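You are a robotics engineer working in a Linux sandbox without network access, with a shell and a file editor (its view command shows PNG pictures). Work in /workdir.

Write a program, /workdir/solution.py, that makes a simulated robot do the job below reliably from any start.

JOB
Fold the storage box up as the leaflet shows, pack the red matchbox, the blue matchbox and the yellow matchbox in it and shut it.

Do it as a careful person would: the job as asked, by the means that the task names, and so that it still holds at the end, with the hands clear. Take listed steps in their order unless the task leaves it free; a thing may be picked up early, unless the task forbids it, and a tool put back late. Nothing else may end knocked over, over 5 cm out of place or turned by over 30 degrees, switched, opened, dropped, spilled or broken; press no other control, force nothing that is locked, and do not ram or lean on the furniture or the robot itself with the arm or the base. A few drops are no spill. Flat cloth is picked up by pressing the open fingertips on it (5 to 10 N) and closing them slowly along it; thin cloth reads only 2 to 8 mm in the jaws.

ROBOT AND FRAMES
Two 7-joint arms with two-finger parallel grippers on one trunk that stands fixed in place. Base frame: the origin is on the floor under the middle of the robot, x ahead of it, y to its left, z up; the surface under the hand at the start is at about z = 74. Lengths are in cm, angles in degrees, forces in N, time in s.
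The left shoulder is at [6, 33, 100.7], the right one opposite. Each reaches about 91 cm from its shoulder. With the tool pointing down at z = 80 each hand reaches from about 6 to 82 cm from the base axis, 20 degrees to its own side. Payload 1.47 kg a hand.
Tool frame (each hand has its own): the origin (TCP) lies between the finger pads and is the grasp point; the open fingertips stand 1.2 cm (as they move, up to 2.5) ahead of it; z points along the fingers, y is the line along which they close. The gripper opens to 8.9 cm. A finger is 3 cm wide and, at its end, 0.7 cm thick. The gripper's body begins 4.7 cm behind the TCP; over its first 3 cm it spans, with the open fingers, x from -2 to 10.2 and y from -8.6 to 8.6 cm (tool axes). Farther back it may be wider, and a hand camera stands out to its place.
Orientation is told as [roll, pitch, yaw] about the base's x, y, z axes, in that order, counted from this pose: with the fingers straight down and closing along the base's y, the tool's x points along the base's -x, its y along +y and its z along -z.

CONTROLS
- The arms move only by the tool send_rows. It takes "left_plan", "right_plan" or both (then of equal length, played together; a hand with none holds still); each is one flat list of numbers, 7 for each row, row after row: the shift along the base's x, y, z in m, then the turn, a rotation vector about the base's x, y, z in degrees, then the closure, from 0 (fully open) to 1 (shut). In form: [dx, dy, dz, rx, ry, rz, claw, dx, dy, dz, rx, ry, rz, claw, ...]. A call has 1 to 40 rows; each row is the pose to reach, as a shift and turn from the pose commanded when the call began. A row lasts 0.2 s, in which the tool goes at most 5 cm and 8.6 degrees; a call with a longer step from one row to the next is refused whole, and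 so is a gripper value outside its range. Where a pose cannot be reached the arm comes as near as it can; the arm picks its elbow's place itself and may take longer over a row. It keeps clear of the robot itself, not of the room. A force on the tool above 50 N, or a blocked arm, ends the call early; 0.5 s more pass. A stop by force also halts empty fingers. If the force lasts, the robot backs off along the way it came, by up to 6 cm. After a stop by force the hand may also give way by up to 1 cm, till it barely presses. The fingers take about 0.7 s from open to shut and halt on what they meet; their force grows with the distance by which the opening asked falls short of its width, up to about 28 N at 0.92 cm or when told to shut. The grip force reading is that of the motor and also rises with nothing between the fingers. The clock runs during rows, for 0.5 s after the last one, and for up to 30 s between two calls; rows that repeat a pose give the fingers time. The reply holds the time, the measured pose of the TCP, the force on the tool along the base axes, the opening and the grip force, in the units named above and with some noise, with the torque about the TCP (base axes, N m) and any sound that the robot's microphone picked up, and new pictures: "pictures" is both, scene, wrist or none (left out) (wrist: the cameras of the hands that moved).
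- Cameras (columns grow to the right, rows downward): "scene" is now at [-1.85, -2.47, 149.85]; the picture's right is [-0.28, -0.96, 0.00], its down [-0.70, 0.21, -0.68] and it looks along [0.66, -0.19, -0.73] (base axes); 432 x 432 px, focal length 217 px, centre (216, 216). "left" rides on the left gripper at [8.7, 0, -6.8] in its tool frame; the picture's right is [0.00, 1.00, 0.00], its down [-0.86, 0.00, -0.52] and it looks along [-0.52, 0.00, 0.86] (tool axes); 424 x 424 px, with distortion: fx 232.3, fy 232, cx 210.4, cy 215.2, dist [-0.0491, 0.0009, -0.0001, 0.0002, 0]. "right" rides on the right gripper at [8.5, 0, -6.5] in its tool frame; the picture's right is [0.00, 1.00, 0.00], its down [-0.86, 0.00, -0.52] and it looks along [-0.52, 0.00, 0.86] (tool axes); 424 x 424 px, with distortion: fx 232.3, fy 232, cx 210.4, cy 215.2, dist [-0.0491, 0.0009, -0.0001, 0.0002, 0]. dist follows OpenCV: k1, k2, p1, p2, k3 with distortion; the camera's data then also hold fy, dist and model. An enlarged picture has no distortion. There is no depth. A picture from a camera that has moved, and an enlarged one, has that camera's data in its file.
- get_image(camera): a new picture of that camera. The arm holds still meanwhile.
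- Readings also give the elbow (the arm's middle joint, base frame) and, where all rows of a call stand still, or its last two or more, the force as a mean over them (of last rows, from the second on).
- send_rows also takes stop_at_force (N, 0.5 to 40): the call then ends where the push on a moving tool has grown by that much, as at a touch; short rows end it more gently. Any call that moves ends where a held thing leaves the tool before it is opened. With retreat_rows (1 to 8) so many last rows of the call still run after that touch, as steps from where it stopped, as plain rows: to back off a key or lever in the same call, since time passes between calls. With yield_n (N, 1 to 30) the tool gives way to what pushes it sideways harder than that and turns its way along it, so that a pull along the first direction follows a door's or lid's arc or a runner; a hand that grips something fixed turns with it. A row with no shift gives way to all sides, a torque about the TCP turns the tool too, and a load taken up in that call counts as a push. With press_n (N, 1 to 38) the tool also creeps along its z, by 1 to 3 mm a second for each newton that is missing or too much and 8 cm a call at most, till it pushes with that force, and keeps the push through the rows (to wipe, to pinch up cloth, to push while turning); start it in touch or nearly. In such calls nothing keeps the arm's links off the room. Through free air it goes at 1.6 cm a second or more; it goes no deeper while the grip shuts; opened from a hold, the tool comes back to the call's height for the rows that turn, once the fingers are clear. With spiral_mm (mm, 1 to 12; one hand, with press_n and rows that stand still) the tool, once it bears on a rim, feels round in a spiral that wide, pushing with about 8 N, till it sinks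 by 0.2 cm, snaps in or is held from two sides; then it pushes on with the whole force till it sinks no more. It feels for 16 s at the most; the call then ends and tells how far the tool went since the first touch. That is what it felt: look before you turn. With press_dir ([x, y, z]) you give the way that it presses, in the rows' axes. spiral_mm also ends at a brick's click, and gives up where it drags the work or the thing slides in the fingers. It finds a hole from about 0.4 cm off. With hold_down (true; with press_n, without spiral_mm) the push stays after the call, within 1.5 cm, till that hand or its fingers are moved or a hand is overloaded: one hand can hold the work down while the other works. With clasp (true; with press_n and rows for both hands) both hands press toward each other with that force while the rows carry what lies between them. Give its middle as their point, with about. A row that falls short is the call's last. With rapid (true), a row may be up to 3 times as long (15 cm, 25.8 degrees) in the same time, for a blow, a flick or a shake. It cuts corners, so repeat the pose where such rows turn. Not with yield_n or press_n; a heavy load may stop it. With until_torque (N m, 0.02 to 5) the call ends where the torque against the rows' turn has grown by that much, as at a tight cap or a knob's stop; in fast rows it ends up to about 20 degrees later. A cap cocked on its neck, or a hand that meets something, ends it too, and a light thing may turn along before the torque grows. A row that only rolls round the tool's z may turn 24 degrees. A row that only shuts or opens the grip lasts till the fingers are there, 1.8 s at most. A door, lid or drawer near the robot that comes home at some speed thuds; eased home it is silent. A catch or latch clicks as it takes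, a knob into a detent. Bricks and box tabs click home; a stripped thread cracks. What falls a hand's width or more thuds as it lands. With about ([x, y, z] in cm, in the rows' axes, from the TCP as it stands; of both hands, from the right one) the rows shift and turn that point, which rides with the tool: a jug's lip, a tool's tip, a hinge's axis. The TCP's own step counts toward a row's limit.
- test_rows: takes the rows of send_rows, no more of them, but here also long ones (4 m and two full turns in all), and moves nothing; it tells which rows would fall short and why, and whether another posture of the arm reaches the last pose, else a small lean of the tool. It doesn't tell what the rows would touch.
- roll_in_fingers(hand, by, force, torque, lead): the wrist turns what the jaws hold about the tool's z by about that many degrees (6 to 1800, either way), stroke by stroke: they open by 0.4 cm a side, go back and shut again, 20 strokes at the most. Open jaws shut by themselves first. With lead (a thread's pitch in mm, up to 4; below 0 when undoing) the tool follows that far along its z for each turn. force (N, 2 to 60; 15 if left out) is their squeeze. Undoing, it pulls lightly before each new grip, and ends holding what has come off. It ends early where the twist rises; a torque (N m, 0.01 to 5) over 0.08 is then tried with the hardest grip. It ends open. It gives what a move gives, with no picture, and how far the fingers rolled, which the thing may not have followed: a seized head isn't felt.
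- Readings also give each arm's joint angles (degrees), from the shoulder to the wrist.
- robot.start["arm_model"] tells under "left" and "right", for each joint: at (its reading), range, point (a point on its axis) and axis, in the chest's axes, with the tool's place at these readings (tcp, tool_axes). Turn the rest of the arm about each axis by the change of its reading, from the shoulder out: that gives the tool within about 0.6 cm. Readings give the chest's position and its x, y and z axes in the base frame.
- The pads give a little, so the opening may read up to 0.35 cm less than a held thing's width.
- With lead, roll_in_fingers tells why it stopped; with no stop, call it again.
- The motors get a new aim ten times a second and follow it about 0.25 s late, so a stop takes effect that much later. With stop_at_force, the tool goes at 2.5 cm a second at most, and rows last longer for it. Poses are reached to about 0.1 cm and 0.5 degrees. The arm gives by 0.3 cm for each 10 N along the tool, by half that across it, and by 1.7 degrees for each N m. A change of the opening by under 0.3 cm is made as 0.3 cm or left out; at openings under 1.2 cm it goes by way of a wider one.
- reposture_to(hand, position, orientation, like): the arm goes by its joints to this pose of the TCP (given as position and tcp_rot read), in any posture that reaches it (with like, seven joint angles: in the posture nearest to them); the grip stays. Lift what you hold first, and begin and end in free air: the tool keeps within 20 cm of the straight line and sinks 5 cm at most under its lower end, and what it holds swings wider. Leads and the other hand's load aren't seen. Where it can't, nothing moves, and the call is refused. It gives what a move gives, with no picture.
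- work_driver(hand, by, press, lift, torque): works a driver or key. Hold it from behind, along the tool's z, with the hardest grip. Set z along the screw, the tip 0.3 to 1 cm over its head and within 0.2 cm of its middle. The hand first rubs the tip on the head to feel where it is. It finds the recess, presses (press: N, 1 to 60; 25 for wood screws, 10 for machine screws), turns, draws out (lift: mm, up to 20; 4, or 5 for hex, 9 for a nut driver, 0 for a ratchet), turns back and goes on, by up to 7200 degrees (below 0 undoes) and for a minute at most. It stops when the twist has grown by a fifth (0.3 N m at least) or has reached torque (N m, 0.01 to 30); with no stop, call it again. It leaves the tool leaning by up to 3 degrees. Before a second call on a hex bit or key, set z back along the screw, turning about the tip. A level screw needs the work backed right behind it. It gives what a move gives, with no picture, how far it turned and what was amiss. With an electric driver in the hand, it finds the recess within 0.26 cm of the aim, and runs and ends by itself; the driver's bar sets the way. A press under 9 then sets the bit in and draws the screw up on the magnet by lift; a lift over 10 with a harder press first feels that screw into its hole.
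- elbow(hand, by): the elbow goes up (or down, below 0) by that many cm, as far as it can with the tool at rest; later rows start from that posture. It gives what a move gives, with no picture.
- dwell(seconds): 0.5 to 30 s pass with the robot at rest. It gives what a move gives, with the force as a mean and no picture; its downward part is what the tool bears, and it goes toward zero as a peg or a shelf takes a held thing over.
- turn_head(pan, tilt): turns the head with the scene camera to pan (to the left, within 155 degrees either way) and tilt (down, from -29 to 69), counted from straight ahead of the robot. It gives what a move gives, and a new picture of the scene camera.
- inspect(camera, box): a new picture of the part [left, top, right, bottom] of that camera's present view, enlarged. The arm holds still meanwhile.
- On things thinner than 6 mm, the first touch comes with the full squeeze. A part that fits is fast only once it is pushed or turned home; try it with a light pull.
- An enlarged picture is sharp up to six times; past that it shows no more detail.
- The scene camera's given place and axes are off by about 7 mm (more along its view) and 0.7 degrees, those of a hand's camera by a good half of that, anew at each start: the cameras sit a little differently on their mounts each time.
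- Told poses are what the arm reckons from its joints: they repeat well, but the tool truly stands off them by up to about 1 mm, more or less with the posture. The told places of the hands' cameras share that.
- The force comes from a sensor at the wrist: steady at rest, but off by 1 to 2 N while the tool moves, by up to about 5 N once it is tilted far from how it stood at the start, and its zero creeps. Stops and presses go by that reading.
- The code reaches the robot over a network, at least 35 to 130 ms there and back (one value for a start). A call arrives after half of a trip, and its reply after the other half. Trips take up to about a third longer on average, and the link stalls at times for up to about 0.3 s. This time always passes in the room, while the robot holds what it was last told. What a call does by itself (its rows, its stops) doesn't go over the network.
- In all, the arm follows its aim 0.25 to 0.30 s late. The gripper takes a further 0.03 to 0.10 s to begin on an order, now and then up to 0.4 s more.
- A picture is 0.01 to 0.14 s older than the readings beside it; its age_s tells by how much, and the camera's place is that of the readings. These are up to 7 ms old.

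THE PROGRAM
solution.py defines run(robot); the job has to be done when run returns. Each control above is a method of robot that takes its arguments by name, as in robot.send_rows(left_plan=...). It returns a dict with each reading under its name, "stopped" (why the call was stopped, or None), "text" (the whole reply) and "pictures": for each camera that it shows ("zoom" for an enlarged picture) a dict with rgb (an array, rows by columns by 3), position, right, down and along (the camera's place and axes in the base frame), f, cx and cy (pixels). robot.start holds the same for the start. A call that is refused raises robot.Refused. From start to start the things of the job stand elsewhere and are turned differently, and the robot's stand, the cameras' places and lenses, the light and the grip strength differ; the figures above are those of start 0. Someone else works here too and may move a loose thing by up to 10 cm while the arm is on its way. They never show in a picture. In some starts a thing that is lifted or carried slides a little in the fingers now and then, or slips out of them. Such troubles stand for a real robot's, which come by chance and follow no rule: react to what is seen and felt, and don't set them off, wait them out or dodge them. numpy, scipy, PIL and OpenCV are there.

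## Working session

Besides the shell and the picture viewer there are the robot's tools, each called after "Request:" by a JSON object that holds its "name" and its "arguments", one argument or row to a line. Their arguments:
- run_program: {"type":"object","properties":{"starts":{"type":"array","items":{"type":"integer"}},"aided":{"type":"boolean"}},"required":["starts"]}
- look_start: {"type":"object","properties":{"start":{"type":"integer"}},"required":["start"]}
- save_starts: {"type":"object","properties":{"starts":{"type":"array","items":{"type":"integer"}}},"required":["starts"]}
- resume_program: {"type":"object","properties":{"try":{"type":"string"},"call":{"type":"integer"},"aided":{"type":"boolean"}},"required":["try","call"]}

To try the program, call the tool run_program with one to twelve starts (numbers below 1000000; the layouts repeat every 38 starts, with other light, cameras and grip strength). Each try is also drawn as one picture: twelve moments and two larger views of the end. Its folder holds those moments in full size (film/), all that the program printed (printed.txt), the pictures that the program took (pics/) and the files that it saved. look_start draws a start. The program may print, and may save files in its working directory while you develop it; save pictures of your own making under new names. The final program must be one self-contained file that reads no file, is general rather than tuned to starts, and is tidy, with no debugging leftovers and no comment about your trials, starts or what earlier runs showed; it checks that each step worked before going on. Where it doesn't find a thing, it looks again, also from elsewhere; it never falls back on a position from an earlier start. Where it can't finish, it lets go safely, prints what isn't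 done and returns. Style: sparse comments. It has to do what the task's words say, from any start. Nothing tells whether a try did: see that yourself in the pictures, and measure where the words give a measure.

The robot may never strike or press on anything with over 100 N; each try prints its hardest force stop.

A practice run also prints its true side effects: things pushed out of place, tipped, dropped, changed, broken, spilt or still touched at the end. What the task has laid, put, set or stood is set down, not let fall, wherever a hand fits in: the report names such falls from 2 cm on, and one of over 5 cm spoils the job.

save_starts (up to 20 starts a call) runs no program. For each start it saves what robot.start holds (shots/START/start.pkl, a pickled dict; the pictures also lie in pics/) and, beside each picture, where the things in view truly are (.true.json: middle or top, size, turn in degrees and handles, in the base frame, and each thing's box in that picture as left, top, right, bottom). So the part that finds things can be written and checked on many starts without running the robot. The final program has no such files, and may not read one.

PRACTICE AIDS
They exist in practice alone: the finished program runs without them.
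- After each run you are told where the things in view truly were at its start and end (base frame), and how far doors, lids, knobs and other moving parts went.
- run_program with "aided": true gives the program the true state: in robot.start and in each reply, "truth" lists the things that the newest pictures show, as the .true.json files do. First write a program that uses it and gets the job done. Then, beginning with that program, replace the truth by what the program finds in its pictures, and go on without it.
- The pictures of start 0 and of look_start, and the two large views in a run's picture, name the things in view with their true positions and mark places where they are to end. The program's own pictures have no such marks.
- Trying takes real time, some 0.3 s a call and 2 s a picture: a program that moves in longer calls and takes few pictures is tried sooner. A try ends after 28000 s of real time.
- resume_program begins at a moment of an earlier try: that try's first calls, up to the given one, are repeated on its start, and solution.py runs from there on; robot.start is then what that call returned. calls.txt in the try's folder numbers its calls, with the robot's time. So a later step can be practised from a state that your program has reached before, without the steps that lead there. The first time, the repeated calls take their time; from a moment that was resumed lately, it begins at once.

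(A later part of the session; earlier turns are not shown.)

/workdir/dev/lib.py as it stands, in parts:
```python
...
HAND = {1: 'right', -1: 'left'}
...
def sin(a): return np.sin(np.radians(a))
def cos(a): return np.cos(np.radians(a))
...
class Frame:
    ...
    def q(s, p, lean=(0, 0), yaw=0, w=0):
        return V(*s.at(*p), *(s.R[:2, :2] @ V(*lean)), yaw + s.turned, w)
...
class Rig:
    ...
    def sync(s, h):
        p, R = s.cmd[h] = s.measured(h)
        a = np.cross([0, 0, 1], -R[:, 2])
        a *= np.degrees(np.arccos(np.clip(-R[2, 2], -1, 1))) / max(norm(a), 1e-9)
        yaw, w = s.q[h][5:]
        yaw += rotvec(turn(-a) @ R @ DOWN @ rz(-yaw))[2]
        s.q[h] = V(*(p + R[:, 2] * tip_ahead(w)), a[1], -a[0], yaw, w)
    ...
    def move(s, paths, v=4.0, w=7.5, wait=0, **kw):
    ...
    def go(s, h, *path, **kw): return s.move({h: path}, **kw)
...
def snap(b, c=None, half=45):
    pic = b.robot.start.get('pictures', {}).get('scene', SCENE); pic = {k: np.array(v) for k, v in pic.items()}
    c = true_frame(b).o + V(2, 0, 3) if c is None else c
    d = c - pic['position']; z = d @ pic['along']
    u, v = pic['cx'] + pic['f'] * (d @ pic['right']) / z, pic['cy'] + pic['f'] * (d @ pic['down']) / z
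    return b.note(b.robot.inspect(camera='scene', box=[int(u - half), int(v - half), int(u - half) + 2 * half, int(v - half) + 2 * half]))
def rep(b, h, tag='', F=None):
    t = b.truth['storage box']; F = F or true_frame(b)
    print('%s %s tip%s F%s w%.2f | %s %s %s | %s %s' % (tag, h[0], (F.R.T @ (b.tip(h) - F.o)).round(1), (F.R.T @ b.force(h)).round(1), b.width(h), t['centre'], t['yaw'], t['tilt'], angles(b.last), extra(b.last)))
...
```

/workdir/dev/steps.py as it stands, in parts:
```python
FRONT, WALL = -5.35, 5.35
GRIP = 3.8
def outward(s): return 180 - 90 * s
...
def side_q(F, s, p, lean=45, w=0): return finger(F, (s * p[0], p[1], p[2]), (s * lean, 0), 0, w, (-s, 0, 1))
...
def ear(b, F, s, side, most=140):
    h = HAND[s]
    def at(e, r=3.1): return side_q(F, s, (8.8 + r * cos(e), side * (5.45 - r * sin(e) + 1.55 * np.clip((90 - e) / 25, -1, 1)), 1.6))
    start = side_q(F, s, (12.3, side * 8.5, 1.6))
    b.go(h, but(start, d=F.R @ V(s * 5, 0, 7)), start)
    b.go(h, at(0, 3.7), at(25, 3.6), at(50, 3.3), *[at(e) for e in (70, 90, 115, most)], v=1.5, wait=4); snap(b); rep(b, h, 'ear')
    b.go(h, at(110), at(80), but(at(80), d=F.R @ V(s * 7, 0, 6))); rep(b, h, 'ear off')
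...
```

```bash
cd /workdir && cat dev/lib.py && echo ------------- && cat dev/steps.py && echo ------------- && cat dev/e13.py
```

```text
import numpy as np, cv2, json, pickle
from scipy.spatial.transform import Rotation as Rot
np.set_printoptions(precision=2, suppress=True, linewidth=200)
DOWN = np.diag([-1., 1., -1.])
OPEN = 8.88
HAND = {1: 'right', -1: 'left'}
def V(*a): return np.array(a, float)
def turn(v): return Rot.from_rotvec(np.radians(v)).as_matrix()
def rotvec(R): return np.degrees(Rot.from_matrix(R).as_rotvec())
def rz(a): return turn([0, 0, a])
def sin(a): return np.sin(np.radians(a))
def cos(a): return np.cos(np.radians(a))
norm = np.linalg.norm
def tip_ahead(w): return np.sqrt(5.5 ** 2 - (w / 2 - 0.86) ** 2) - 2.97
def tool_axes(q): return turn([-q[4], q[3], 0]) @ rz(q[5]) @ DOWN
def tool_pose(q):
    R = tool_axes(q)
    return q[:3] - R[:, 2] * tip_ahead(q[6]), R

class Frame:
    def __init__(s, x, y, turned, z=74.0): s.o, s.turned = V(x, y, z), turned; s.R = rz(turned - 90)
    def at(s, *p): return s.o + s.R @ V(*p)
    def q(s, p, lean=(0, 0), yaw=0, w=0):
        return V(*s.at(*p), *(s.R[:2, :2] @ V(*lean)), yaw + s.turned, w)
def but(q, p=None, d=(0, 0, 0), w=None):
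    q = q.copy()
    if p is not None: q[:3] = p
    q[:3] += d
    if w is not None: q[6] = w
    return q

class Rig:
    def __init__(s, robot):
        s.robot = robot; s.truth = {}; s.note(robot.start); s.q = {}; s.cmd = {}
        for h in HAND.values():
            w = s.width(h); s.q[h] = V(0, 0, 0, 0, 0, 145, OPEN if w > 8.7 else 0 if w < 0.7 else w); s.sync(h)
    def sync(s, h):
        p, R = s.cmd[h] = s.measured(h)
        a = np.cross([0, 0, 1], -R[:, 2])
        a *= np.degrees(np.arccos(np.clip(-R[2, 2], -1, 1))) / max(norm(a), 1e-9)
        yaw, w = s.q[h][5:]
        yaw += rotvec(turn(-a) @ R @ DOWN @ rz(-yaw))[2]
        s.q[h] = V(*(p + R[:, 2] * tip_ahead(w)), a[1], -a[0], yaw, w)
    def note(s, r):
        if 'left_position' in r: s.last = r
        for t in r.get('truth', []) or []: s.truth[t['name']] = t
        return r
    def measured(s, h):
        return V(*s.last[h + '_position']), Rot.from_euler('xyz', s.last[h + '_tcp_rot'], degrees=True).as_matrix() @ DOWN
    def width(s, h): return s.last[h + '_grip_width']
    def force(s, h): return V(*s.last[h + '_wrist_force'])
    def tip(s, h):
        p, R = s.measured(h)
        return p + R[:, 2] * tip_ahead(s.width(h))
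    def rows(s, paths, v, w):
        rows = {h: [] for h in paths}; cur = {h: s.q[h] for h in paths}
        for k in range(max(map(len, paths.values()))):
            to = {h: p[min(k, len(p) - 1)] for h, p in paths.items()}
            n = 1
            for h in paths:
                P = [tool_pose(cur[h] + (to[h] - cur[h]) * f) for f in np.linspace(0, 1, 9)]
                for a, b in zip(P, P[1:]):
                    n = max(n, 8 * norm(b[0] - a[0]) / v, 8 * norm(rotvec(b[1] @ a[1].T)) / w)
                n = max(n, abs(to[h][6] - cur[h][6]) / 2.5)
            n = int(np.ceil(n - 1e-6))
            for h in paths: rows[h] += [cur[h] + (to[h] - cur[h]) * j / n for j in range(1, n + 1)]
            cur = to
        return rows
    def plan(s, h, rows):
        p0, R0 = s.cmd[h]; out = []
        for q in rows:
            p, R = tool_pose(q)
            out += [*((p - p0) / 100), *rotvec(R @ R0.T), np.clip(1 - q[6] / OPEN, 0, 1)]
        return [float(x) for x in out]
    def move(s, paths, v=4.0, w=7.5, wait=0, **kw):
        rows = s.rows(paths, v, w)
        for h in rows: rows[h] += [rows[h][-1]] * wait
        N = len(next(iter(rows.values())))
        for a in range(0, N, 40):
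            r = s.note(s.robot.send_rows(**{h + '_plan': s.plan(h, rows[h][a:a + 40]) for h in rows}, **kw))
            for h in rows:
                s.q[h] = rows[h][a:a + 40][-1]; s.cmd[h] = tool_pose(s.q[h])
                p, R = s.measured(h); e = norm(p - s.cmd[h][0]); ea = norm(rotvec(R @ s.cmd[h][1].T))
                if r['stopped'] or 'press_n' in kw or (norm(s.force(h)) < 4 and (e > 0.15 or ea > 1)) or 'out of reach' in r['text']:
                    if not r['stopped'] and 'press_n' not in kw and (e > 0.6 or ea > 2): print('  SHORT', h, round(e, 2), round(ea, 1), extra(r))
                    s.sync(h)
            if r['stopped']:
                if 'stop_at_force' not in kw: print('  STOP', extra(r))
                if 'left the tool' in r['text']:
                    import re
                    k = a + int(re.search(r'row (\d+)', r['text'][r['text'].index('stopped in'):]).group(1))
                    return s.move({h: rows[h][min(k, N - 1):] for h in rows}, 5, 8.5, **kw)
                break
        return r
    def go(s, h, *path, **kw): return s.move({h: path}, **kw)
    def by(s, h, d=(0, 0, 0), width=None, **kw): return s.go(h, but(s.q[h], d=d, w=width), **kw)

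KNOWN = ('t:', 'left_', 'right_', 'chest', 'head pan')
def extra(r): return " ".join(l.replace("the force on the tool changed by as much as was asked; the commanded pose now lies on the row's line, as far along as the tool got", "touch") for l in r["text"].split("\n") if not l.startswith(KNOWN) and "joints allow" not in l)[:260]
def angles(r):
    return ' '.join(sorted('%s=%.0f' % (''.join(w[0] for w in t['name'][12:].split()).upper(), t['now']) for t in r.get('truth', []) if 'now' in t and t['name'].startswith('storage box') and abs(t['now']) > 0.5))
def true_frame(b):
    t = b.truth['storage box']; return Frame(t['centre'][0], t['centre'][1], t['yaw'] + 90)
SCENE = dict(position=V(-1.85, -2.47, 149.85), right=V(-0.2831, -0.9591, 0.0), down=V(-0.7001, 0.2067, -0.6835), along=V(0.6555, -0.1935, -0.73), f=217.3, cx=216, cy=216)
def snap(b, c=None, half=45):
    pic = b.robot.start.get('pictures', {}).get('scene', SCENE); pic = {k: np.array(v) for k, v in pic.items()}
    c = true_frame(b).o + V(2, 0, 3) if c is None else c
    d = c - pic['position']; z = d @ pic['along']
    u, v = pic['cx'] + pic['f'] * (d @ pic['right']) / z, pic['cy'] + pic['f'] * (d @ pic['down']) / z
    return b.note(b.robot.inspect(camera='scene', box=[int(u - half), int(v - half), int(u - half) + 2 * half, int(v - half) + 2 * half]))
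def rep(b, h, tag='', F=None):
    t = b.truth['storage box']; F = F or true_frame(b)
    print('%s %s tip%s F%s w%.2f | %s %s %s | %s %s' % (tag, h[0], (F.R.T @ (b.tip(h) - F.o)).round(1), (F.R.T @ b.force(h)).round(1), b.width(h), t['centre'], t['yaw'], t['tilt'], angles(b.last), extra(b.last)))
def test(b, h, qs):
    r = b.robot.test_rows(**{h + '_plan': b.plan(h, qs)})
    return r['text']
def finger(F, p, lean, yaw, w, side):
    """pose that puts the tip of the finger on the given side at p"""
    q = F.q(p, lean, yaw, w)
    y = tool_axes(q)[:, 1]
    return but(q, d=-y * np.sign(y @ (F.R @ V(*side))) * w / 2)
def press(b, h, q, n, gap=1.0):
    b.go(h, but(q, d=(0, 0, 5)), but(q, d=(0, 0, gap)))
    b.by(h, (0, 0, -gap - 0.8), v=0.3, stop_at_force=2)
    b.by(h, press_n=n, hold_down=True, press_dir=[0, 0, -1], wait=2)
-------------
FRONT, WALL = -5.35, 5.35
GRIP = 3.8
def outward(s): return 180 - 90 * s
def grip_pose(F, s, w=0, up=0):
    return F.q((s * GRIP, FRONT, 2.0 + up), (0, 0), outward(s), w)
def pinch(b, F, s):
    h = HAND[s]
    q = lambda w, up=0: but(grip_pose(F, s, w, up), d=F.R @ V(0, -w / 12, 0))
    b.go(h, q(5, 9), q(5), wait=1); b.go(h, q(3), q(1.5), q(0), wait=3)
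def let_go(b, F, s):
    h = HAND[s]
    b.go(h, but(grip_pose(F, s, 3), d=F.R @ V(0, -0.3, 0)), wait=2); b.by(h, (0, 0, 7))
def front_wall(b, F):
    lam = 27
    def pad(a, s, out=0):
        l = min(lam, 90 - a)
        return finger(F, (-GRIP, FRONT - 0.1 - 5.25 * cos(a) + s * sin(l) - out, 0.1 + 5.3 * sin(a) - s * cos(l)), (0, -l), 270, OPEN, (0, -1, 0))
    def over(a): return finger(F, (-GRIP, FRONT - 4.3 * cos(a), 0.2 + 4.3 * sin(a)), (0, 0), 270, OPEN, (0, -1, 0))
    hold = F.q((5.5, 1.5, 0.6), (22, 8), 90)
    b.move({'left': [but(pad(0, -3, 0.9), d=(0, 0, 14))], 'right': [but(hold, d=(0, 0, 10))]})
    press(b, 'right', hold, 15); rep(b, 'right', 'hold')
    b.go('left', pad(0, -3, 0.9), pad(0, 2.2, 0.9), v=2); rep(b, 'left', 'in')
    b.go('left', *[pad(a, 2.2 - a / 75) for a in (0, 10, 20, 35, 50, 63, 76, 90)], *[over(a) for a in (105, 120, 132, 144)], v=1.5); rep(b, 'left', 'over')
    b.robot.dwell(seconds=8); snap(b); rep(b, 'left', 'over')
    b.go('left', over(110), but(over(80), d=(0, 0, 4)), F.q((-14, -5, 14), (-15, 0), 270, 0)); rep(b, 'left', 'back')
    b.by('right', (1, 0, 8)); rep(b, 'right', 'up')
def crease_back(b, F):
    pinch(b, F, 1); rep(b, 'right', 'pinch')
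    press(b, 'left', F.q((-6, 9.0, 0.6), (-22, 8), 270), 6); rep(b, 'left', 'hold')
    def arc(be):
        t = be * 0.6
        return F.q((GRIP, 5.35 - 10.7 * cos(be) + 2 * sin(t), 10.7 * sin(be) + 2 * cos(t)), (0, t), 90)
    b.go('right', *[arc(x) for x in range(10, 61, 10)], v=1.5, wait=12); snap(b); rep(b, 'right', 60)
    b.go('left', F.q((-10, 10, 6), (-22, 8), 270), F.q((-20, 6, 18), (-15, 0), 270), F.q((-20, -2, 18), (-15, 0), 270)); rep(b, 'right', 'free')
    b.go('right', *[arc(x) for x in range(50, -1, -10)], v=2); snap(b); rep(b, 'right', 'down')
    press(b, 'left', F.q((-6, 0, 0.6), (-25, -5), 270), 15); rep(b, 'left', 'hold')
    let_go(b, F, 1); snap(b); rep(b, 'right', 'up')
def side_q(F, s, p, lean=45, w=0): return finger(F, (s * p[0], p[1], p[2]), (s * lean, 0), 0, w, (-s, 0, 1))
def wing_push(F, a):
    if a < 90: return side_q(F, 1, (9.5, 6.9 + 13.2 * cos(a), max(1.2, 13.2 * sin(a) - 3.8)))
    return side_q(F, 1, (9.5, 6.9 + 9.5 * cos(a), 9.5 * sin(a) + 0.3))
def back_wall(b, F):
    b.go('right', F.q((20, 0, 14), (20, 0), 45), side_q(F, 1, (18, 18.5, 7)), side_q(F, 1, (14.5, 18.5, 1.2)), side_q(F, 1, (9.5, 18.5, 1.2)), v=3); rep(b, 'right', 'under')
    b.go('right', *[wing_push(F, a) for a in (30, 45, 60)], v=2); snap(b); rep(b, 'right', 60)
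    b.go('right', *[wing_push(F, a) for a in (75, 90, 98)], v=2, wait=5); snap(b); rep(b, 'right', 98)
    b.go('right', *[wing_push(F, a) for a in (90, 75, 60, 45)], v=3); rep(b, 'right', 45)
    b.go('left', F.q((-8, 0, 7), (-25, -5), 270))
    press(b, 'left', F.q((-17.5, 0, 0.2), (-5, 0), 270, 6), 15); rep(b, 'left', 'hold')
    b.go('right', *[wing_push(F, a) for a in (60, 75, 90, 105, 120, 132)], v=2); snap(b); rep(b, 'right', 132)
    b.go('right', wing_push(F, 140), v=1); rep(b, 'right', 140)
    b.go('right', wing_push(F, 146), v=1); rep(b, 'right', 146)
    b.robot.dwell(seconds=8); snap(b); rep(b, 'right', 'held')
    b.go('right', *[wing_push(F, a) for a in (130, 110, 90, 70)], side_q(F, 1, (18, 11, 9)), v=3); snap(b); rep(b, 'right', 'off')
    b.by('left', (0, 0, 8))
def ear(b, F, s, side, most=140):
    h = HAND[s]
    def at(e, r=3.1): return side_q(F, s, (8.8 + r * cos(e), side * (5.45 - r * sin(e) + 1.55 * np.clip((90 - e) / 25, -1, 1)), 1.6))
    start = side_q(F, s, (12.3, side * 8.5, 1.6))
    b.go(h, but(start, d=F.R @ V(s * 5, 0, 7)), start)
    b.go(h, at(0, 3.7), at(25, 3.6), at(50, 3.3), *[at(e) for e in (70, 90, 115, most)], v=1.5, wait=4); snap(b); rep(b, h, 'ear')
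    b.go(h, at(110), at(80), but(at(80), d=F.R @ V(s * 7, 0, 6))); rep(b, h, 'ear off')
def tipped(F, s, a):
    x, z = 8.57 - GRIP, 2.0
    return F.q((s * (8.57 - x * cos(a) + z * sin(a)), FRONT, x * sin(a) + z * cos(a) + 0.35 * sin(a)), (s * a, 0), outward(s))
def anvil(b, F, s, most=58):
    h = HAND[s]
    b.go(h, *[tipped(F, s, a) for a in np.linspace(0, most, 5)], w=6, wait=10); snap(b); rep(b, h, 'anvil', F)
    b.go(h, *[tipped(F, s, a) for a in np.linspace(most, 0, 5)]); snap(b); rep(b, h, 'level', F)
def park(b, F, s, yaw): b.go(HAND[s], F.q((s * 22, -5, 16), (s * 20, 0), b.q[HAND[s]][5], 0), F.q((s * 22, -5, 16), (s * 20, 0), yaw, 0))
def swap(b, F, s):
    """hand s takes the front wall, the other one clears off"""
    park(b, F, s, outward(s)); let_go(b, F, -s); park(b, F, -s, 0); pinch(b, F, s); rep(b, HAND[s], 'pinch', F)
def raise_side(b, F, s):
    h = HAND[s]
    b.go(h, side_q(F, s, (24, 0, 6)), side_q(F, s, (20, 0, 1.0)), side_q(F, s, (16, 0, 1.0)), v=2); rep(b, h, 'under', F)
    for A in (((14.4, 1.0),), ((12.9, 1.3),), ((12.2, 2.8),), ((11.0, 3.9), (9.2, 4.3))):
        b.go(h, *[side_q(F, s, (x, 0, z)) for x, z in A], v=1.0); rep(b, h, A[-1], F)
    snap(b); rep(b, h, 'up', F)
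def roll_side(b, F, s):
    h = HAND[s]
    def at(t, w=None):
        lean = min(45, (180 - t) / 2)
        x, z = 8.3 - 3.6 * sin(t) + 0.28 * cos(t), 5.55 + 3.6 * cos(t) + 0.28 * sin(t)
        return side_q(F, s, (x, 0, z), lean, (8.72 - x) / cos(lean) if w is None else w)
    b.go(h, side_q(F, s, (9.3, 0, 4.6), 45, 0), side_q(F, s, (9.3, 0, 6), 45, 0), at(10, 0), at(25, 0), v=1); snap(b); rep(b, h, 25, F)
    b.go(h, at(25, 6.0), v=1.5); rep(b, h, 25, F)
    for t in (60, 90):
        b.go(h, at(t - 15, 5.8), at(t, 5.8), v=1); snap(b); rep(b, h, t, F)
    for t in (120, 150, 165, 178):
        b.go(h, at(t - 10), at(t), v=1, w=4); snap(b); rep(b, h, t, F)
    b.by(h, width=0, wait=5); snap(b); rep(b, h, 'pinch', F)
    b.by(h, width=2.5, wait=3); b.by(h, (0, 0, 7)); snap(b); rep(b, h, 'open', F)
-------------
def run(robot):
    b = Rig(robot); F = true_frame(b)
    def over(a): return finger(F, (-GRIP, FRONT - 4.3 * cos(a), 0.2 + 4.3 * sin(a)), (0, 0), 270, OPEN, (0, -1, 0))
    rep(b, 'left', 'start')
    for a in (148, 152, 156, 160, 164, 168):
        b.go('left', over(a), v=0.3, wait=4); rep(b, 'left', a)
        if norm(b.force('left')) > 15: break
    for k in range(3): b.note(robot.dwell(seconds=4)); rep(b, 'left', 'held')
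    b.go('left', over(130), over(110), over(90), over(70), v=2); rep(b, 'left', 'off')
    for k in range(3): b.note(robot.dwell(seconds=10)); rep(b, 'left', 'rest')
```

```bash
cd /workdir && ls && cat mk.sh && cat mont.py
```

```text
__pycache__
dev
mk.sh
mont.py
pics
runs
shots
solution.py
start0
tmp
#!/bin/sh
cat dev/lib.py dev/steps.py "$1" > solution.py
import sys
from PIL import Image, ImageDraw
def mont(files, out, cols=3, size=None):
    ims=[Image.open(f).convert('RGB') for f in files]
    if size: ims=[i.resize((size,int(size*i.height/i.width)),Image.LANCZOS) for i in ims]
    w=max(i.width for i in ims); h=max(i.height for i in ims)
    rows=(len(ims)+cols-1)//cols
    M=Image.new('RGB',(w*cols,h*rows))
    for k,i in enumerate(ims):
        d=ImageDraw.Draw(i); d.text((3,3),'/'.join(files[k].split('/')[-3:])[-34:],fill=(255,255,0))
        M.paste(i,((k%cols)*w,(k//cols)*h))
    M.save(out)
if __name__=='__main__':
    mont(sys.argv[4:], sys.argv[1], int(sys.argv[2]), int(sys.argv[3]) or None)
```

Request:
{"name": "resume_program", "arguments": {
  "try": "020_start0",
  "call": 24,
  "aided": true
}}

```text
start 0: the program ran to its end; ended at 110 s after 13 calls; force stops 0; side effects: keepsake is still touched; picture: runs/024_start0/film.png
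truly, at the start (base frame, cm): storage box middle [48.3, -33.9, 74.1], turned -85.0 degrees; red matchbox middle [58.5, -11.3, 74.8], turned -7.0 degrees; storage box inside top [48.7, -33.9, 74.2], turned -85.0 degrees; blue matchbox middle [66.4, -51.8, 74.8], turned -1.0 degrees; yellow matchbox middle [74.0, -3.6, 74.8], turned -108.0 degrees; short paste brush middle [59.4, 1.5, 83.6], turned -90.0 degrees; yellow little drawer middle [51.0, 10.5, 79.2], turned 0.0 degrees; glue pot middle [58.5, 1.5, 77.3], turned -90.0 degrees; red little drawer middle [64.5, 10.0, 79.2], turned -86.0 degrees; storage box right wall top middle [49.5, -48.1, 74.1], turned to 0.0 degrees (shut 90.0, open 0.0); storage box right front ear middle [41.4, -45.2, 74.1], turned to -0.0 degrees (shut 90.0, open 0.0); storage box right inner wall middle [49.8, -51.0, 74.1], turned to 0.0 degrees (shut 90.0, open 0.0); storage box right outer wall middle [49.3, -45.2, 74.1], turned to -0.0 degrees (shut 90.0, open 0.0); storage box right back ear middle [57.1, -43.9, 74.1], turned to 0.0 degrees (shut 90.0, open 0.0); storage box front wall middle [40.3, -34.6, 74.1], turned to 0.0 degrees (shut 90.0, open 0.0); storage box left inner wall middle [46.9, -16.9, 74.1], turned to 0.0 degrees (shut 90.0, open 0.0)
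truly, at the end (base frame, cm): storage box middle [44.0, -26.1, 74.1], turned -92.0 degrees; red matchbox middle [58.5, -11.3, 74.8], turned -7.0 degrees; storage box inside top [44.4, -26.1, 74.2], turned -92.0 degrees; yellow matchbox middle [74.0, -3.6, 74.8], turned -108.0 degrees; storage box front wall middle [39.0, -25.9, 76.7], turned to 96.9 degrees (shut 90.0, open 0.0); storage box right outer wall middle [43.6, -37.4, 74.1], turned to 0.0 degrees (shut 90.0, open 0.0); storage box right back ear middle [51.5, -37.1, 74.1], turned to 0.3 degrees (shut 90.0, open 0.0); storage box left front ear middle [37.8, -15.8, 76.8], turned to -42.1 degrees (shut 90.0, open 0.0); storage box right wall top middle [43.5, -40.3, 74.1], turned to -0.0 degrees (shut 90.0, open 0.0); storage box right front ear middle [37.1, -36.0, 76.8], turned to -42.1 degrees (shut 90.0, open 0.0); storage box back wall middle [52.1, -26.4, 74.1], turned to 0.0 degrees (shut 90.0, open 0.0); storage box left outer wall middle [44.4, -14.8, 74.1], turned to 0.3 degrees (shut 90.0, open 0.0); storage box right inner wall middle [43.4, -43.2, 74.1], turned to -0.0 degrees (shut 90.0, open 0.0); storage box left wall top middle [44.5, -11.9, 74.1], turned to -0.0 degrees (shut 90.0, open 0.0); storage box left back ear middle [52.3, -15.7, 74.1], turned to 0.4 degrees (shut 90.0, open 0.0); storage box left inner wall middle [44.6, -9.0, 74.1], turned to -0.0 degrees (shut 90.0, open 0.0)
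truly, parts that move: storage box right wall top turns from 90 (shut) to 0 (open) degrees: 0 at the start, 0 to 0 on the way, -0 at the end; storage box right front ear turns from 90 (shut) to 0 (open) degrees: -0 at the start, -74.2 to -0 on the way, -42.1 at the end; storage box right inner wall turns from 90 (shut) to 0 (open) degrees: 0 at the start, 0 to 0 on the way, -0 at the end; storage box right outer wall turns from 90 (shut) to 0 (open) degrees: -0 at the start, -0 to 0.2 on the way, 0 at the end; storage box right back ear turns from 90 (shut) to 0 (open) degrees: 0 at the start, 0 to 0.3 on the way, 0.3 at the end; storage box front wall turns from 90 (shut) to 0 (open) degrees: 0 at the start, 0 to 161.8 on the way, 96.9 at the end; storage box left inner wall turns from 90 (shut) to 0 (open) degrees: 0 at the start, 0 to 0 on the way, -0 at the end; storage box right lid wing turns from 90 (shut) to 0 (open) degrees: 0.3 at the start, 0.3 to 0.3 on the way, 0.3 at the end
start l tip[-3.8  1.9  2.9] F[ 0.3 -0.5  2. ] w8.88 | [43.9, -26.1, 74.1] -91.0 0 | FW=135 4.80 times; it has an f, cx and cy of its own
148 l tip[-3.7  2.4  2.4] F[ 0.3 -4.3  2.8] w8.88 | [43.9, -26.1, 74.1] -92.0 0 | FW=144 LFE=-12 RFE=-12 
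152 l tip[-3.7  2.4  2.4] F[-0.3 -4.2  4.4] w8.93 | [44.0, -26.1, 74.1] -92.0 0 | FW=146 LFE=-18 RFE=-18 
156 l tip[-3.7  2.6  2.1] F[-0.3 -4.3  4.8] w8.93 | [44.0, -26.1, 74.1] -92.0 0 | FW=150 LFE=-28 RFE=-28 
160 l tip[-3.7  2.7  1.9] F[-0.5 -4.1  6.4] w8.93 | [44.0, -26.1, 74.1] -92.0 0 | FW=153 LFE=-39 RFE=-39 
164 l tip[-3.7  2.9  1.6] F[ 0.4 -2.8  4.9] w8.93 | [44.0, -26.1, 74.1] -92.0 0 | FW=159 LFE=-61 RFE=-61 
168 l tip[-3.7  2.9  1.4] F[-0.4 -3.8  6.3] w8.93 | [44.0, -26.1, 74.1] -92.0 0 | FW=162 LFE=-72 RFE=-72 
held l tip[-3.7  2.9  1.4] F[-0.3 -3.5  6. ] w8.93 | [44.0, -26.1, 74.1] -92.0 0 | FW=162 LFE=-73 RFE=-73 
held l tip[-3.7  2.9  1.4] F[-0.2 -3.5  6. ] w8.93 | [44.0, -26.1, 74.1] -92.0 0 | FW=162 LFE=-74 RFE=-74 
held l tip[-3.7  3.   1.4] F[ 0.  -3.4  5.9] w8.93 | [44.0, -26.1, 74.1] -92.0 0 | FW=162 LFE=-74 RFE=-74 
off l tip[-3.8 -2.5  4.2] F[ 0.  -0.1 -0.1] w8.88 | [44.0, -26.1, 74.1] -92.0 0 | FW=97 LFE=-42 RFE=-42 
rest l tip[-3.7 -2.5  4.2] F[-0.1 -0.1 -0.2] w8.88 | [44.0, -26.1, 74.1] -92.0 0 | FW=97 LFE=-42 RFE=-42 
rest l tip[-3.7 -2.5  4.2] F[-0.3 -0.1 -0.1] w8.88 | [44.0, -26.1, 74.1] -92.0 0 | FW=97 LFE=-42 RFE=-42 
rest l tip[-3.7 -2.5  4.2] F[-0.3 -0.1 -0.2] w8.88 | [44.0, -26.1, 74.1] -92.0 0 | FW=97 LFE=-42 RFE=-42
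```

View /workdir/start0/pics/000_scene.png

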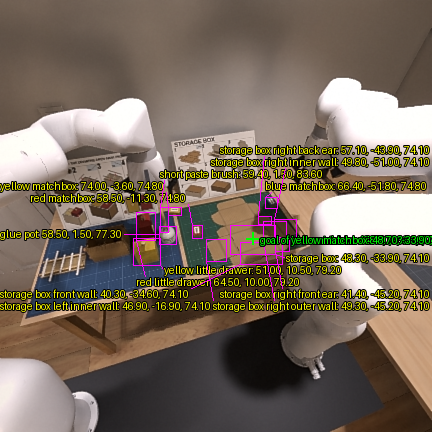

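```bash
cd /workdir && cut -c1-150 runs/023_start0/calls.txt | sed -n 70,140p; cut -c1-220 runs/023_start0/printed.txt; cat dev/e12.py
```

```text
70 133.7 s inspect
71 135.3 s send_rows
72 135.4 s inspect
73 139.4 s send_rows
74 140.8 s send_rows
75 142.0 s send_rows
76 150.6 s send_rows
77 151.7 s send_rows
78 154.1 s send_rows
79 155.9 s send_rows
80 158.8 s send_rows
81 162.8 s send_rows
82 162.8 s inspect
83 164.6 s send_rows
84 166.6 s send_rows
85 170.4 s send_rows
86 170.5 s inspect
87 172.2 s send_rows
88 180.9 s send_rows
89 182.5 s send_rows
90 187.7 s send_rows
91 187.8 s inspect
92 190.2 s send_rows
93 190.2 s inspect
94 192.1 s send_rows
95 193.5 s send_rows
96 194.5 s send_rows
97 198.8 s send_rows
98 201.2 s send_rows
99 203.1 s send_rows
100 204.7 s send_rows
101 209.9 s send_rows
102 210.0 s inspect
103 212.6 s send_rows
104 212.6 s inspect
105 217.1 s send_rows
106 218.1 s send_rows
107 219.1 s send_rows
108 220.8 s send_rows
109 222.2 s send_rows
110 222.2 s inspect
111 224.6 s send_rows
112 224.7 s inspect
113 225.9 s send_rows
114 227.1 s send_rows
115 227.2 s inspect
116 228.2 s send_rows
117 228.3 s inspect
118 230.4 s send_rows
119 230.5 s inspect
120 232.1 s send_rows
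121 232.2 s inspect
122 233.4 s send_rows
123 233.5 s inspect
124 235.4 s send_rows
125 235.5 s inspect
126 237.5 s send_rows
127 237.6 s inspect
128 239.9 s send_rows
129 241.3 s send_rows
130 241.4 s inspect
pinch r tip[ 3.7 -5.4  2. ] F[ 0.1 -1.   2.8] w0.20 | [44.0, -26.1, 74.1] -90.0 0 | BW=76 FW=90 L=1 LBE=-1 RBE=70 RFE=75 RLW=8 
ear l tip[-6.1  2.3  1.6] F[ 0.5 -0.7  1.5] w0.00 | [44.0, -26.1, 74.1] -90.0 0 | BW=75 FW=90 L=1 LBE=143 LLW=-1 RBE=70 RFE=75 
ear off l tip[-16.4   3.1   7.6] F[ 0.9 -0.2  1.4] w0.00 | [44.0, -26.1, 74.1] -90.0 0 | BW=75 FW=90 LBE=76 LLW=-1 RBE=70 RFE=75 
ear l tip[-6.5 -1.9  1.6] F[0.5 0.1 1. ] w0.00 | [44.0, -26.1, 74.1] -90.0 0 | BW=75 FW=90 LBE=76 LFE=141 LLW=-1 RBE=70 RFE=75 
ear off l tip[-16.4  -3.    7.5] F[ 1.  -0.4  1.3] w0.00 | [44.0, -26.1, 74.1] -90.0 0 | BW=75 FW=90 LBE=76 LFE=74 RBE=70 RFE=75 
anvil r tip[ 7.7 -5.4  5.3] F[-0.3  0.7  0.6] w0.20 | [44.0, -30.1, 81.5] -90.0 58 | BW=72 FW=90 L=1 LBE=76 LFE=74 RBE=76 RFE=87 RLW=8 ROW=57 RWT=1 
level r tip[ 3.8 -5.3  2. ] F[0.8 0.5 2.3] w0.20 | [44.1, -26.1, 74.1] -90.0 0 | BW=72 FW=90 L=1 LBE=75 LFE=74 RBE=69 RFE=84 RLW=8 ROW=22 RWT=1 
pinch l tip[-3.7 -5.3  2. ] F[ 0.1 -0.9  1.5] w0.20 | [44.1, -26.0, 74.1] -90.0 0 | BW=72 FW=90 LBE=75 LFE=74 RBE=69 RFE=74 ROW=8 
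anvil l tip[-7.7 -5.4  5.4] F[ 1.7 -0.7  3.1] w0.20 | [44.0, -22.0, 81.4] -91.0 58 | BW=72 FW=89 LBE=76 LFE=87 LOW=58 LWT=1 RBE=69 RFE=74 ROW=13 
level l tip[-3.8 -5.3  2. ] F[-0.5 -0.2  1.4] w0.20 | [44.1, -25.9, 74.1] -90.0 0 | BW=72 FW=90 LBE=75 LFE=83 LLW=-1 LOW=24 LWT=1 RBE=69 RFE=74 ROW=9 
under r tip[18.   0.5  1.6] F[24.3  3.2 13.1] w0.00 | [44.3, -25.0, 74.1] -89.0 0 | BW=72 FW=90 LBE=75 LFE=83 LOW=19 LWT=1 RBE=69 RFE=74 RIW=28 RWT=2 
(14.4, 1.0) r tip[17.3  0.7  2.1] F[34.4  0.9 23.8] w0.00 | [44.4, -24.7, 74.1] -89.0 0 | BW=72 FW=90 LBE=75 LFE=84 LOW=18 LWT=1 RBE=69 RFE=74 RIW=38 RWT=-1 
  STOP stops so far: 1, the hardest at 58 N stopped in row 2 (right hand): the force on the tool passed its limit at 58 N (the readings are from after the stop); the commanded pose is now the measured one
(12.9, 1.3) r tip[16.8  0.9  2.6] F[1.1 0.4 1.5] w0.00 | [44.5, -24.5, 74.1] -88.0 0 | BW=72 FW=90 LBE=75 LFE=84 LOW=19 LWT=1 RBE=69 RFE=74 RIW=41 RWT=4 stops so far: 1, the hardest at 58 N stopped in row 2 (right hand):
(12.2, 2.8) r tip[12.1 -0.   2.7] F[1.3 0.4 0.6] w0.00 | [44.5, -24.6, 74.1] -89.0 0 | BW=72 FW=90 LBE=75 LFE=83 LOW=20 LWT=1 RBE=69 RFE=74 RIW=102 ROW=8 RWT=12 stops so far: 1, the hardest at 58 N
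(9.2, 4.3) r tip[ 9.1 -0.1  4.3] F[0.7 0.5 0.3] w0.00 | [44.5, -24.6, 74.1] -89.0 0 | FW=90 LBE=75 LFE=81 LOW=19 LWT=1 RBE=72 RFE=75 RIW=124 RLW=8 ROW=11 RWT=9 stops so far: 1, the hardest at 58 N
up r tip[ 9.1 -0.1  4.3] F[0.7 0.5 0.3] w0.00 | [44.5, -24.6, 74.1] -89.0 0 | FW=90 LBE=75 LFE=81 LOW=19 LWT=1 RBE=72 RFE=75 RIW=124 RLW=8 ROW=11 RWT=9 stops so far: 1, the hardest at 58 N
25 r tip[ 7.  -0.   8.9] F[0.  0.4 0. ] w0.00 | [44.5, -24.6, 74.1] -89.0 0 | FW=90 LBE=75 LFE=81 LOW=17 LWT=1 RBE=70 RFE=75 RIW=63 RLW=8 ROW=9 RWT=1 stops so far: 1, the hardest at 58 N
25 r tip[ 9.1 -0.   6.8] F[-0.3  0.4 -0.1] w5.99 | [44.5, -24.6, 74.1] -89.0 0 | FW=90 LBE=75 LFE=81 LOW=17 LWT=1 RBE=70 RFE=75 RIW=61 RLW=8 ROW=9 RWT=1 stops so far: 1, the hardest at 58 N
60 r tip[ 7.3 -0.   5.5] F[0.2 0.1 0.3] w5.71 | [44.5, -24.6, 74.1] -89.0 0 | FW=90 LBE=75 LFE=82 LOW=17 LWT=1 RBE=70 RFE=75 RIW=62 RLW=8 ROW=3 RWT=1 stops so far: 1, the hardest at 58 N
90 r tip[6.7 0.  3.7] F[-0.2  0.4  0.4] w5.71 | [44.5, -24.6, 74.1] -89.0 0 | FW=90 LBE=75 LFE=82 LOW=17 LWT=1 RBE=70 RFE=75 RIW=43 RLW=8 RWT=-3 stops so far: 1, the hardest at 58 N
120 r tip[ 6.8 -0.   2.9] F[-0.2  0.1  0.2] w4.20 | [44.5, -24.6, 74.1] -89.0 0 | BW=72 FW=90 LBE=75 LFE=82 LOW=17 RBE=70 RFE=75 RIW=48 RLW=8 ROW=8 RWT=-2 stops so far: 1, the hardest at 58 N
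150 r tip[7.4 0.  2.2] F[-0.3  0.4  0. ] w2.55 | [44.5, -24.6, 74.1] -89.0 0 | BW=72 FW=90 LBE=75 LFE=82 LOW=17 RBE=70 RFE=75 RIW=48 RLW=8 ROW=8 RWT=-2 stops so far: 1, the hardest at 58 N
165 r tip[7.8 0.  2.1] F[-0.3  0.1  0.3] w1.68 | [44.5, -24.6, 74.1] -89.0 0 | FW=90 LBE=75 LFE=82 LOW=18 LWT=1 RBE=70 RFE=75 RIW=48 RLW=8 ROW=8 RWT=-2 stops so far: 1, the hardest at 58 N
178 r tip[ 8.3 -0.   2. ] F[-0.6  0.3  0. ] w0.92 | [44.5, -24.6, 74.1] -89.0 0 | FW=90 LBE=75 LFE=82 LOW=19 LWT=1 RBE=70 RFE=72 RIW=48 RLW=8 ROW=7 RWT=-2 stops so far: 1, the hardest at 58 N
pinch r tip[ 8. -0.  2.] F[-8.4  0.   1.7] w0.39 | [44.3, -25.0, 74.1] -89.0 0 | BW=72 FW=90 LBE=75 LFE=83 LOW=19 RBE=70 RFE=81 RIW=48 RLW=8 ROW=9 RWT=-1 stops so far: 1, the hardest at 58 N
open r tip[ 8.3 -0.1  8.9] F[-0.3  0.4  0.2] w2.49 | [44.5, -24.6, 74.1] -89.0 0 | FW=90 LBE=75 LFE=83 LOW=19 LWT=1 RBE=70 RFE=76 RIW=48 RLW=8 ROW=8 RWT=-1 stops so far: 1, the hardest at 58 N
def run(robot):
    b = Rig(robot); F = Frame(44.05, -26.05, 0)
    swap(b, F, 1)
    ear(b, F, -1, 1, 150); ear(b, F, -1, -1)
    park(b, F, -1, 270); b.by('left', (0, 12, 12))
    anvil(b, F, 1)
    swap(b, F, -1); b.by('right', (0, -12, 12))
    anvil(b, F, -1)
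    raise_side(b, F, 1); roll_side(b, F, 1)
```

```bash
cd /workdir && cat > dev/e14.py <<'EOF'
def lean_out(F, s, a, tip=0):
    x, z = 8.57 - GRIP, 2.0 * cos(a)
    return F.q((s * (8.57 - x * cos(tip) + z * sin(tip)), FRONT - 2 * sin(a), x * sin(tip) + z * cos(tip) + 0.35 * sin(tip)), (s * tip, -a), outward(s))
def raise_side(b, F, s):
    h, o = HAND[s], HAND[-s]
    b.move({o: [lean_out(F, -s, 5, 12)], h: [side_q(F, s, (25, 0, 7))]}); snap(b); rep(b, h, 'tip', F)
    b.go(h, side_q(F, s, (23, 0, 1.0)), side_q(F, s, (17.5, 0, 1.0)), v=2); rep(b, h, 'under', F)
    b.go(o, lean_out(F, -s, 5)); snap(b); rep(b, h, 'level', F)
    def at(a, r): return side_q(F, s, (8.7 + r * cos(a), 0, r * sin(a)))
    for a, r in ((25, 8.5), (45, 8), (65, 7), (80, 5), (90, 4.5)):
        b.go(h, at(a, r), v=1.5); rep(b, h, a, F)
    snap(b); rep(b, h, 'up', F)
def roll_side(b, F, s):
    h = HAND[s]
    def top(t, r=2.0): return side_q(F, s, (8.57 - r * sin(t) + 0.12 * cos(t), 0, 5.5 + r * cos(t) + 0.12 * sin(t)), min(45, (150 - t) / 2))
    for t in (0, 20, 45, 70, 90):
        b.go(h, top(t), v=0.7); snap(b); rep(b, h, t, F)
def run(robot):
    b = Rig(robot); F = Frame(44.05, -26.05, 0)
    b.q['left'][5:] = 270, 0; b.sync('left'); b.q['right'][5:] = 0, 0; b.sync('right')
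    b.go('left', lean_out(F, -1, 5))
    ear(b, F, 1, 1, 160); ear(b, F, 1, -1, 160)
    raise_side(b, F, 1); roll_side(b, F, 1)
EOF
./mk.sh dev/e14.py
```

```text
(no output)
```

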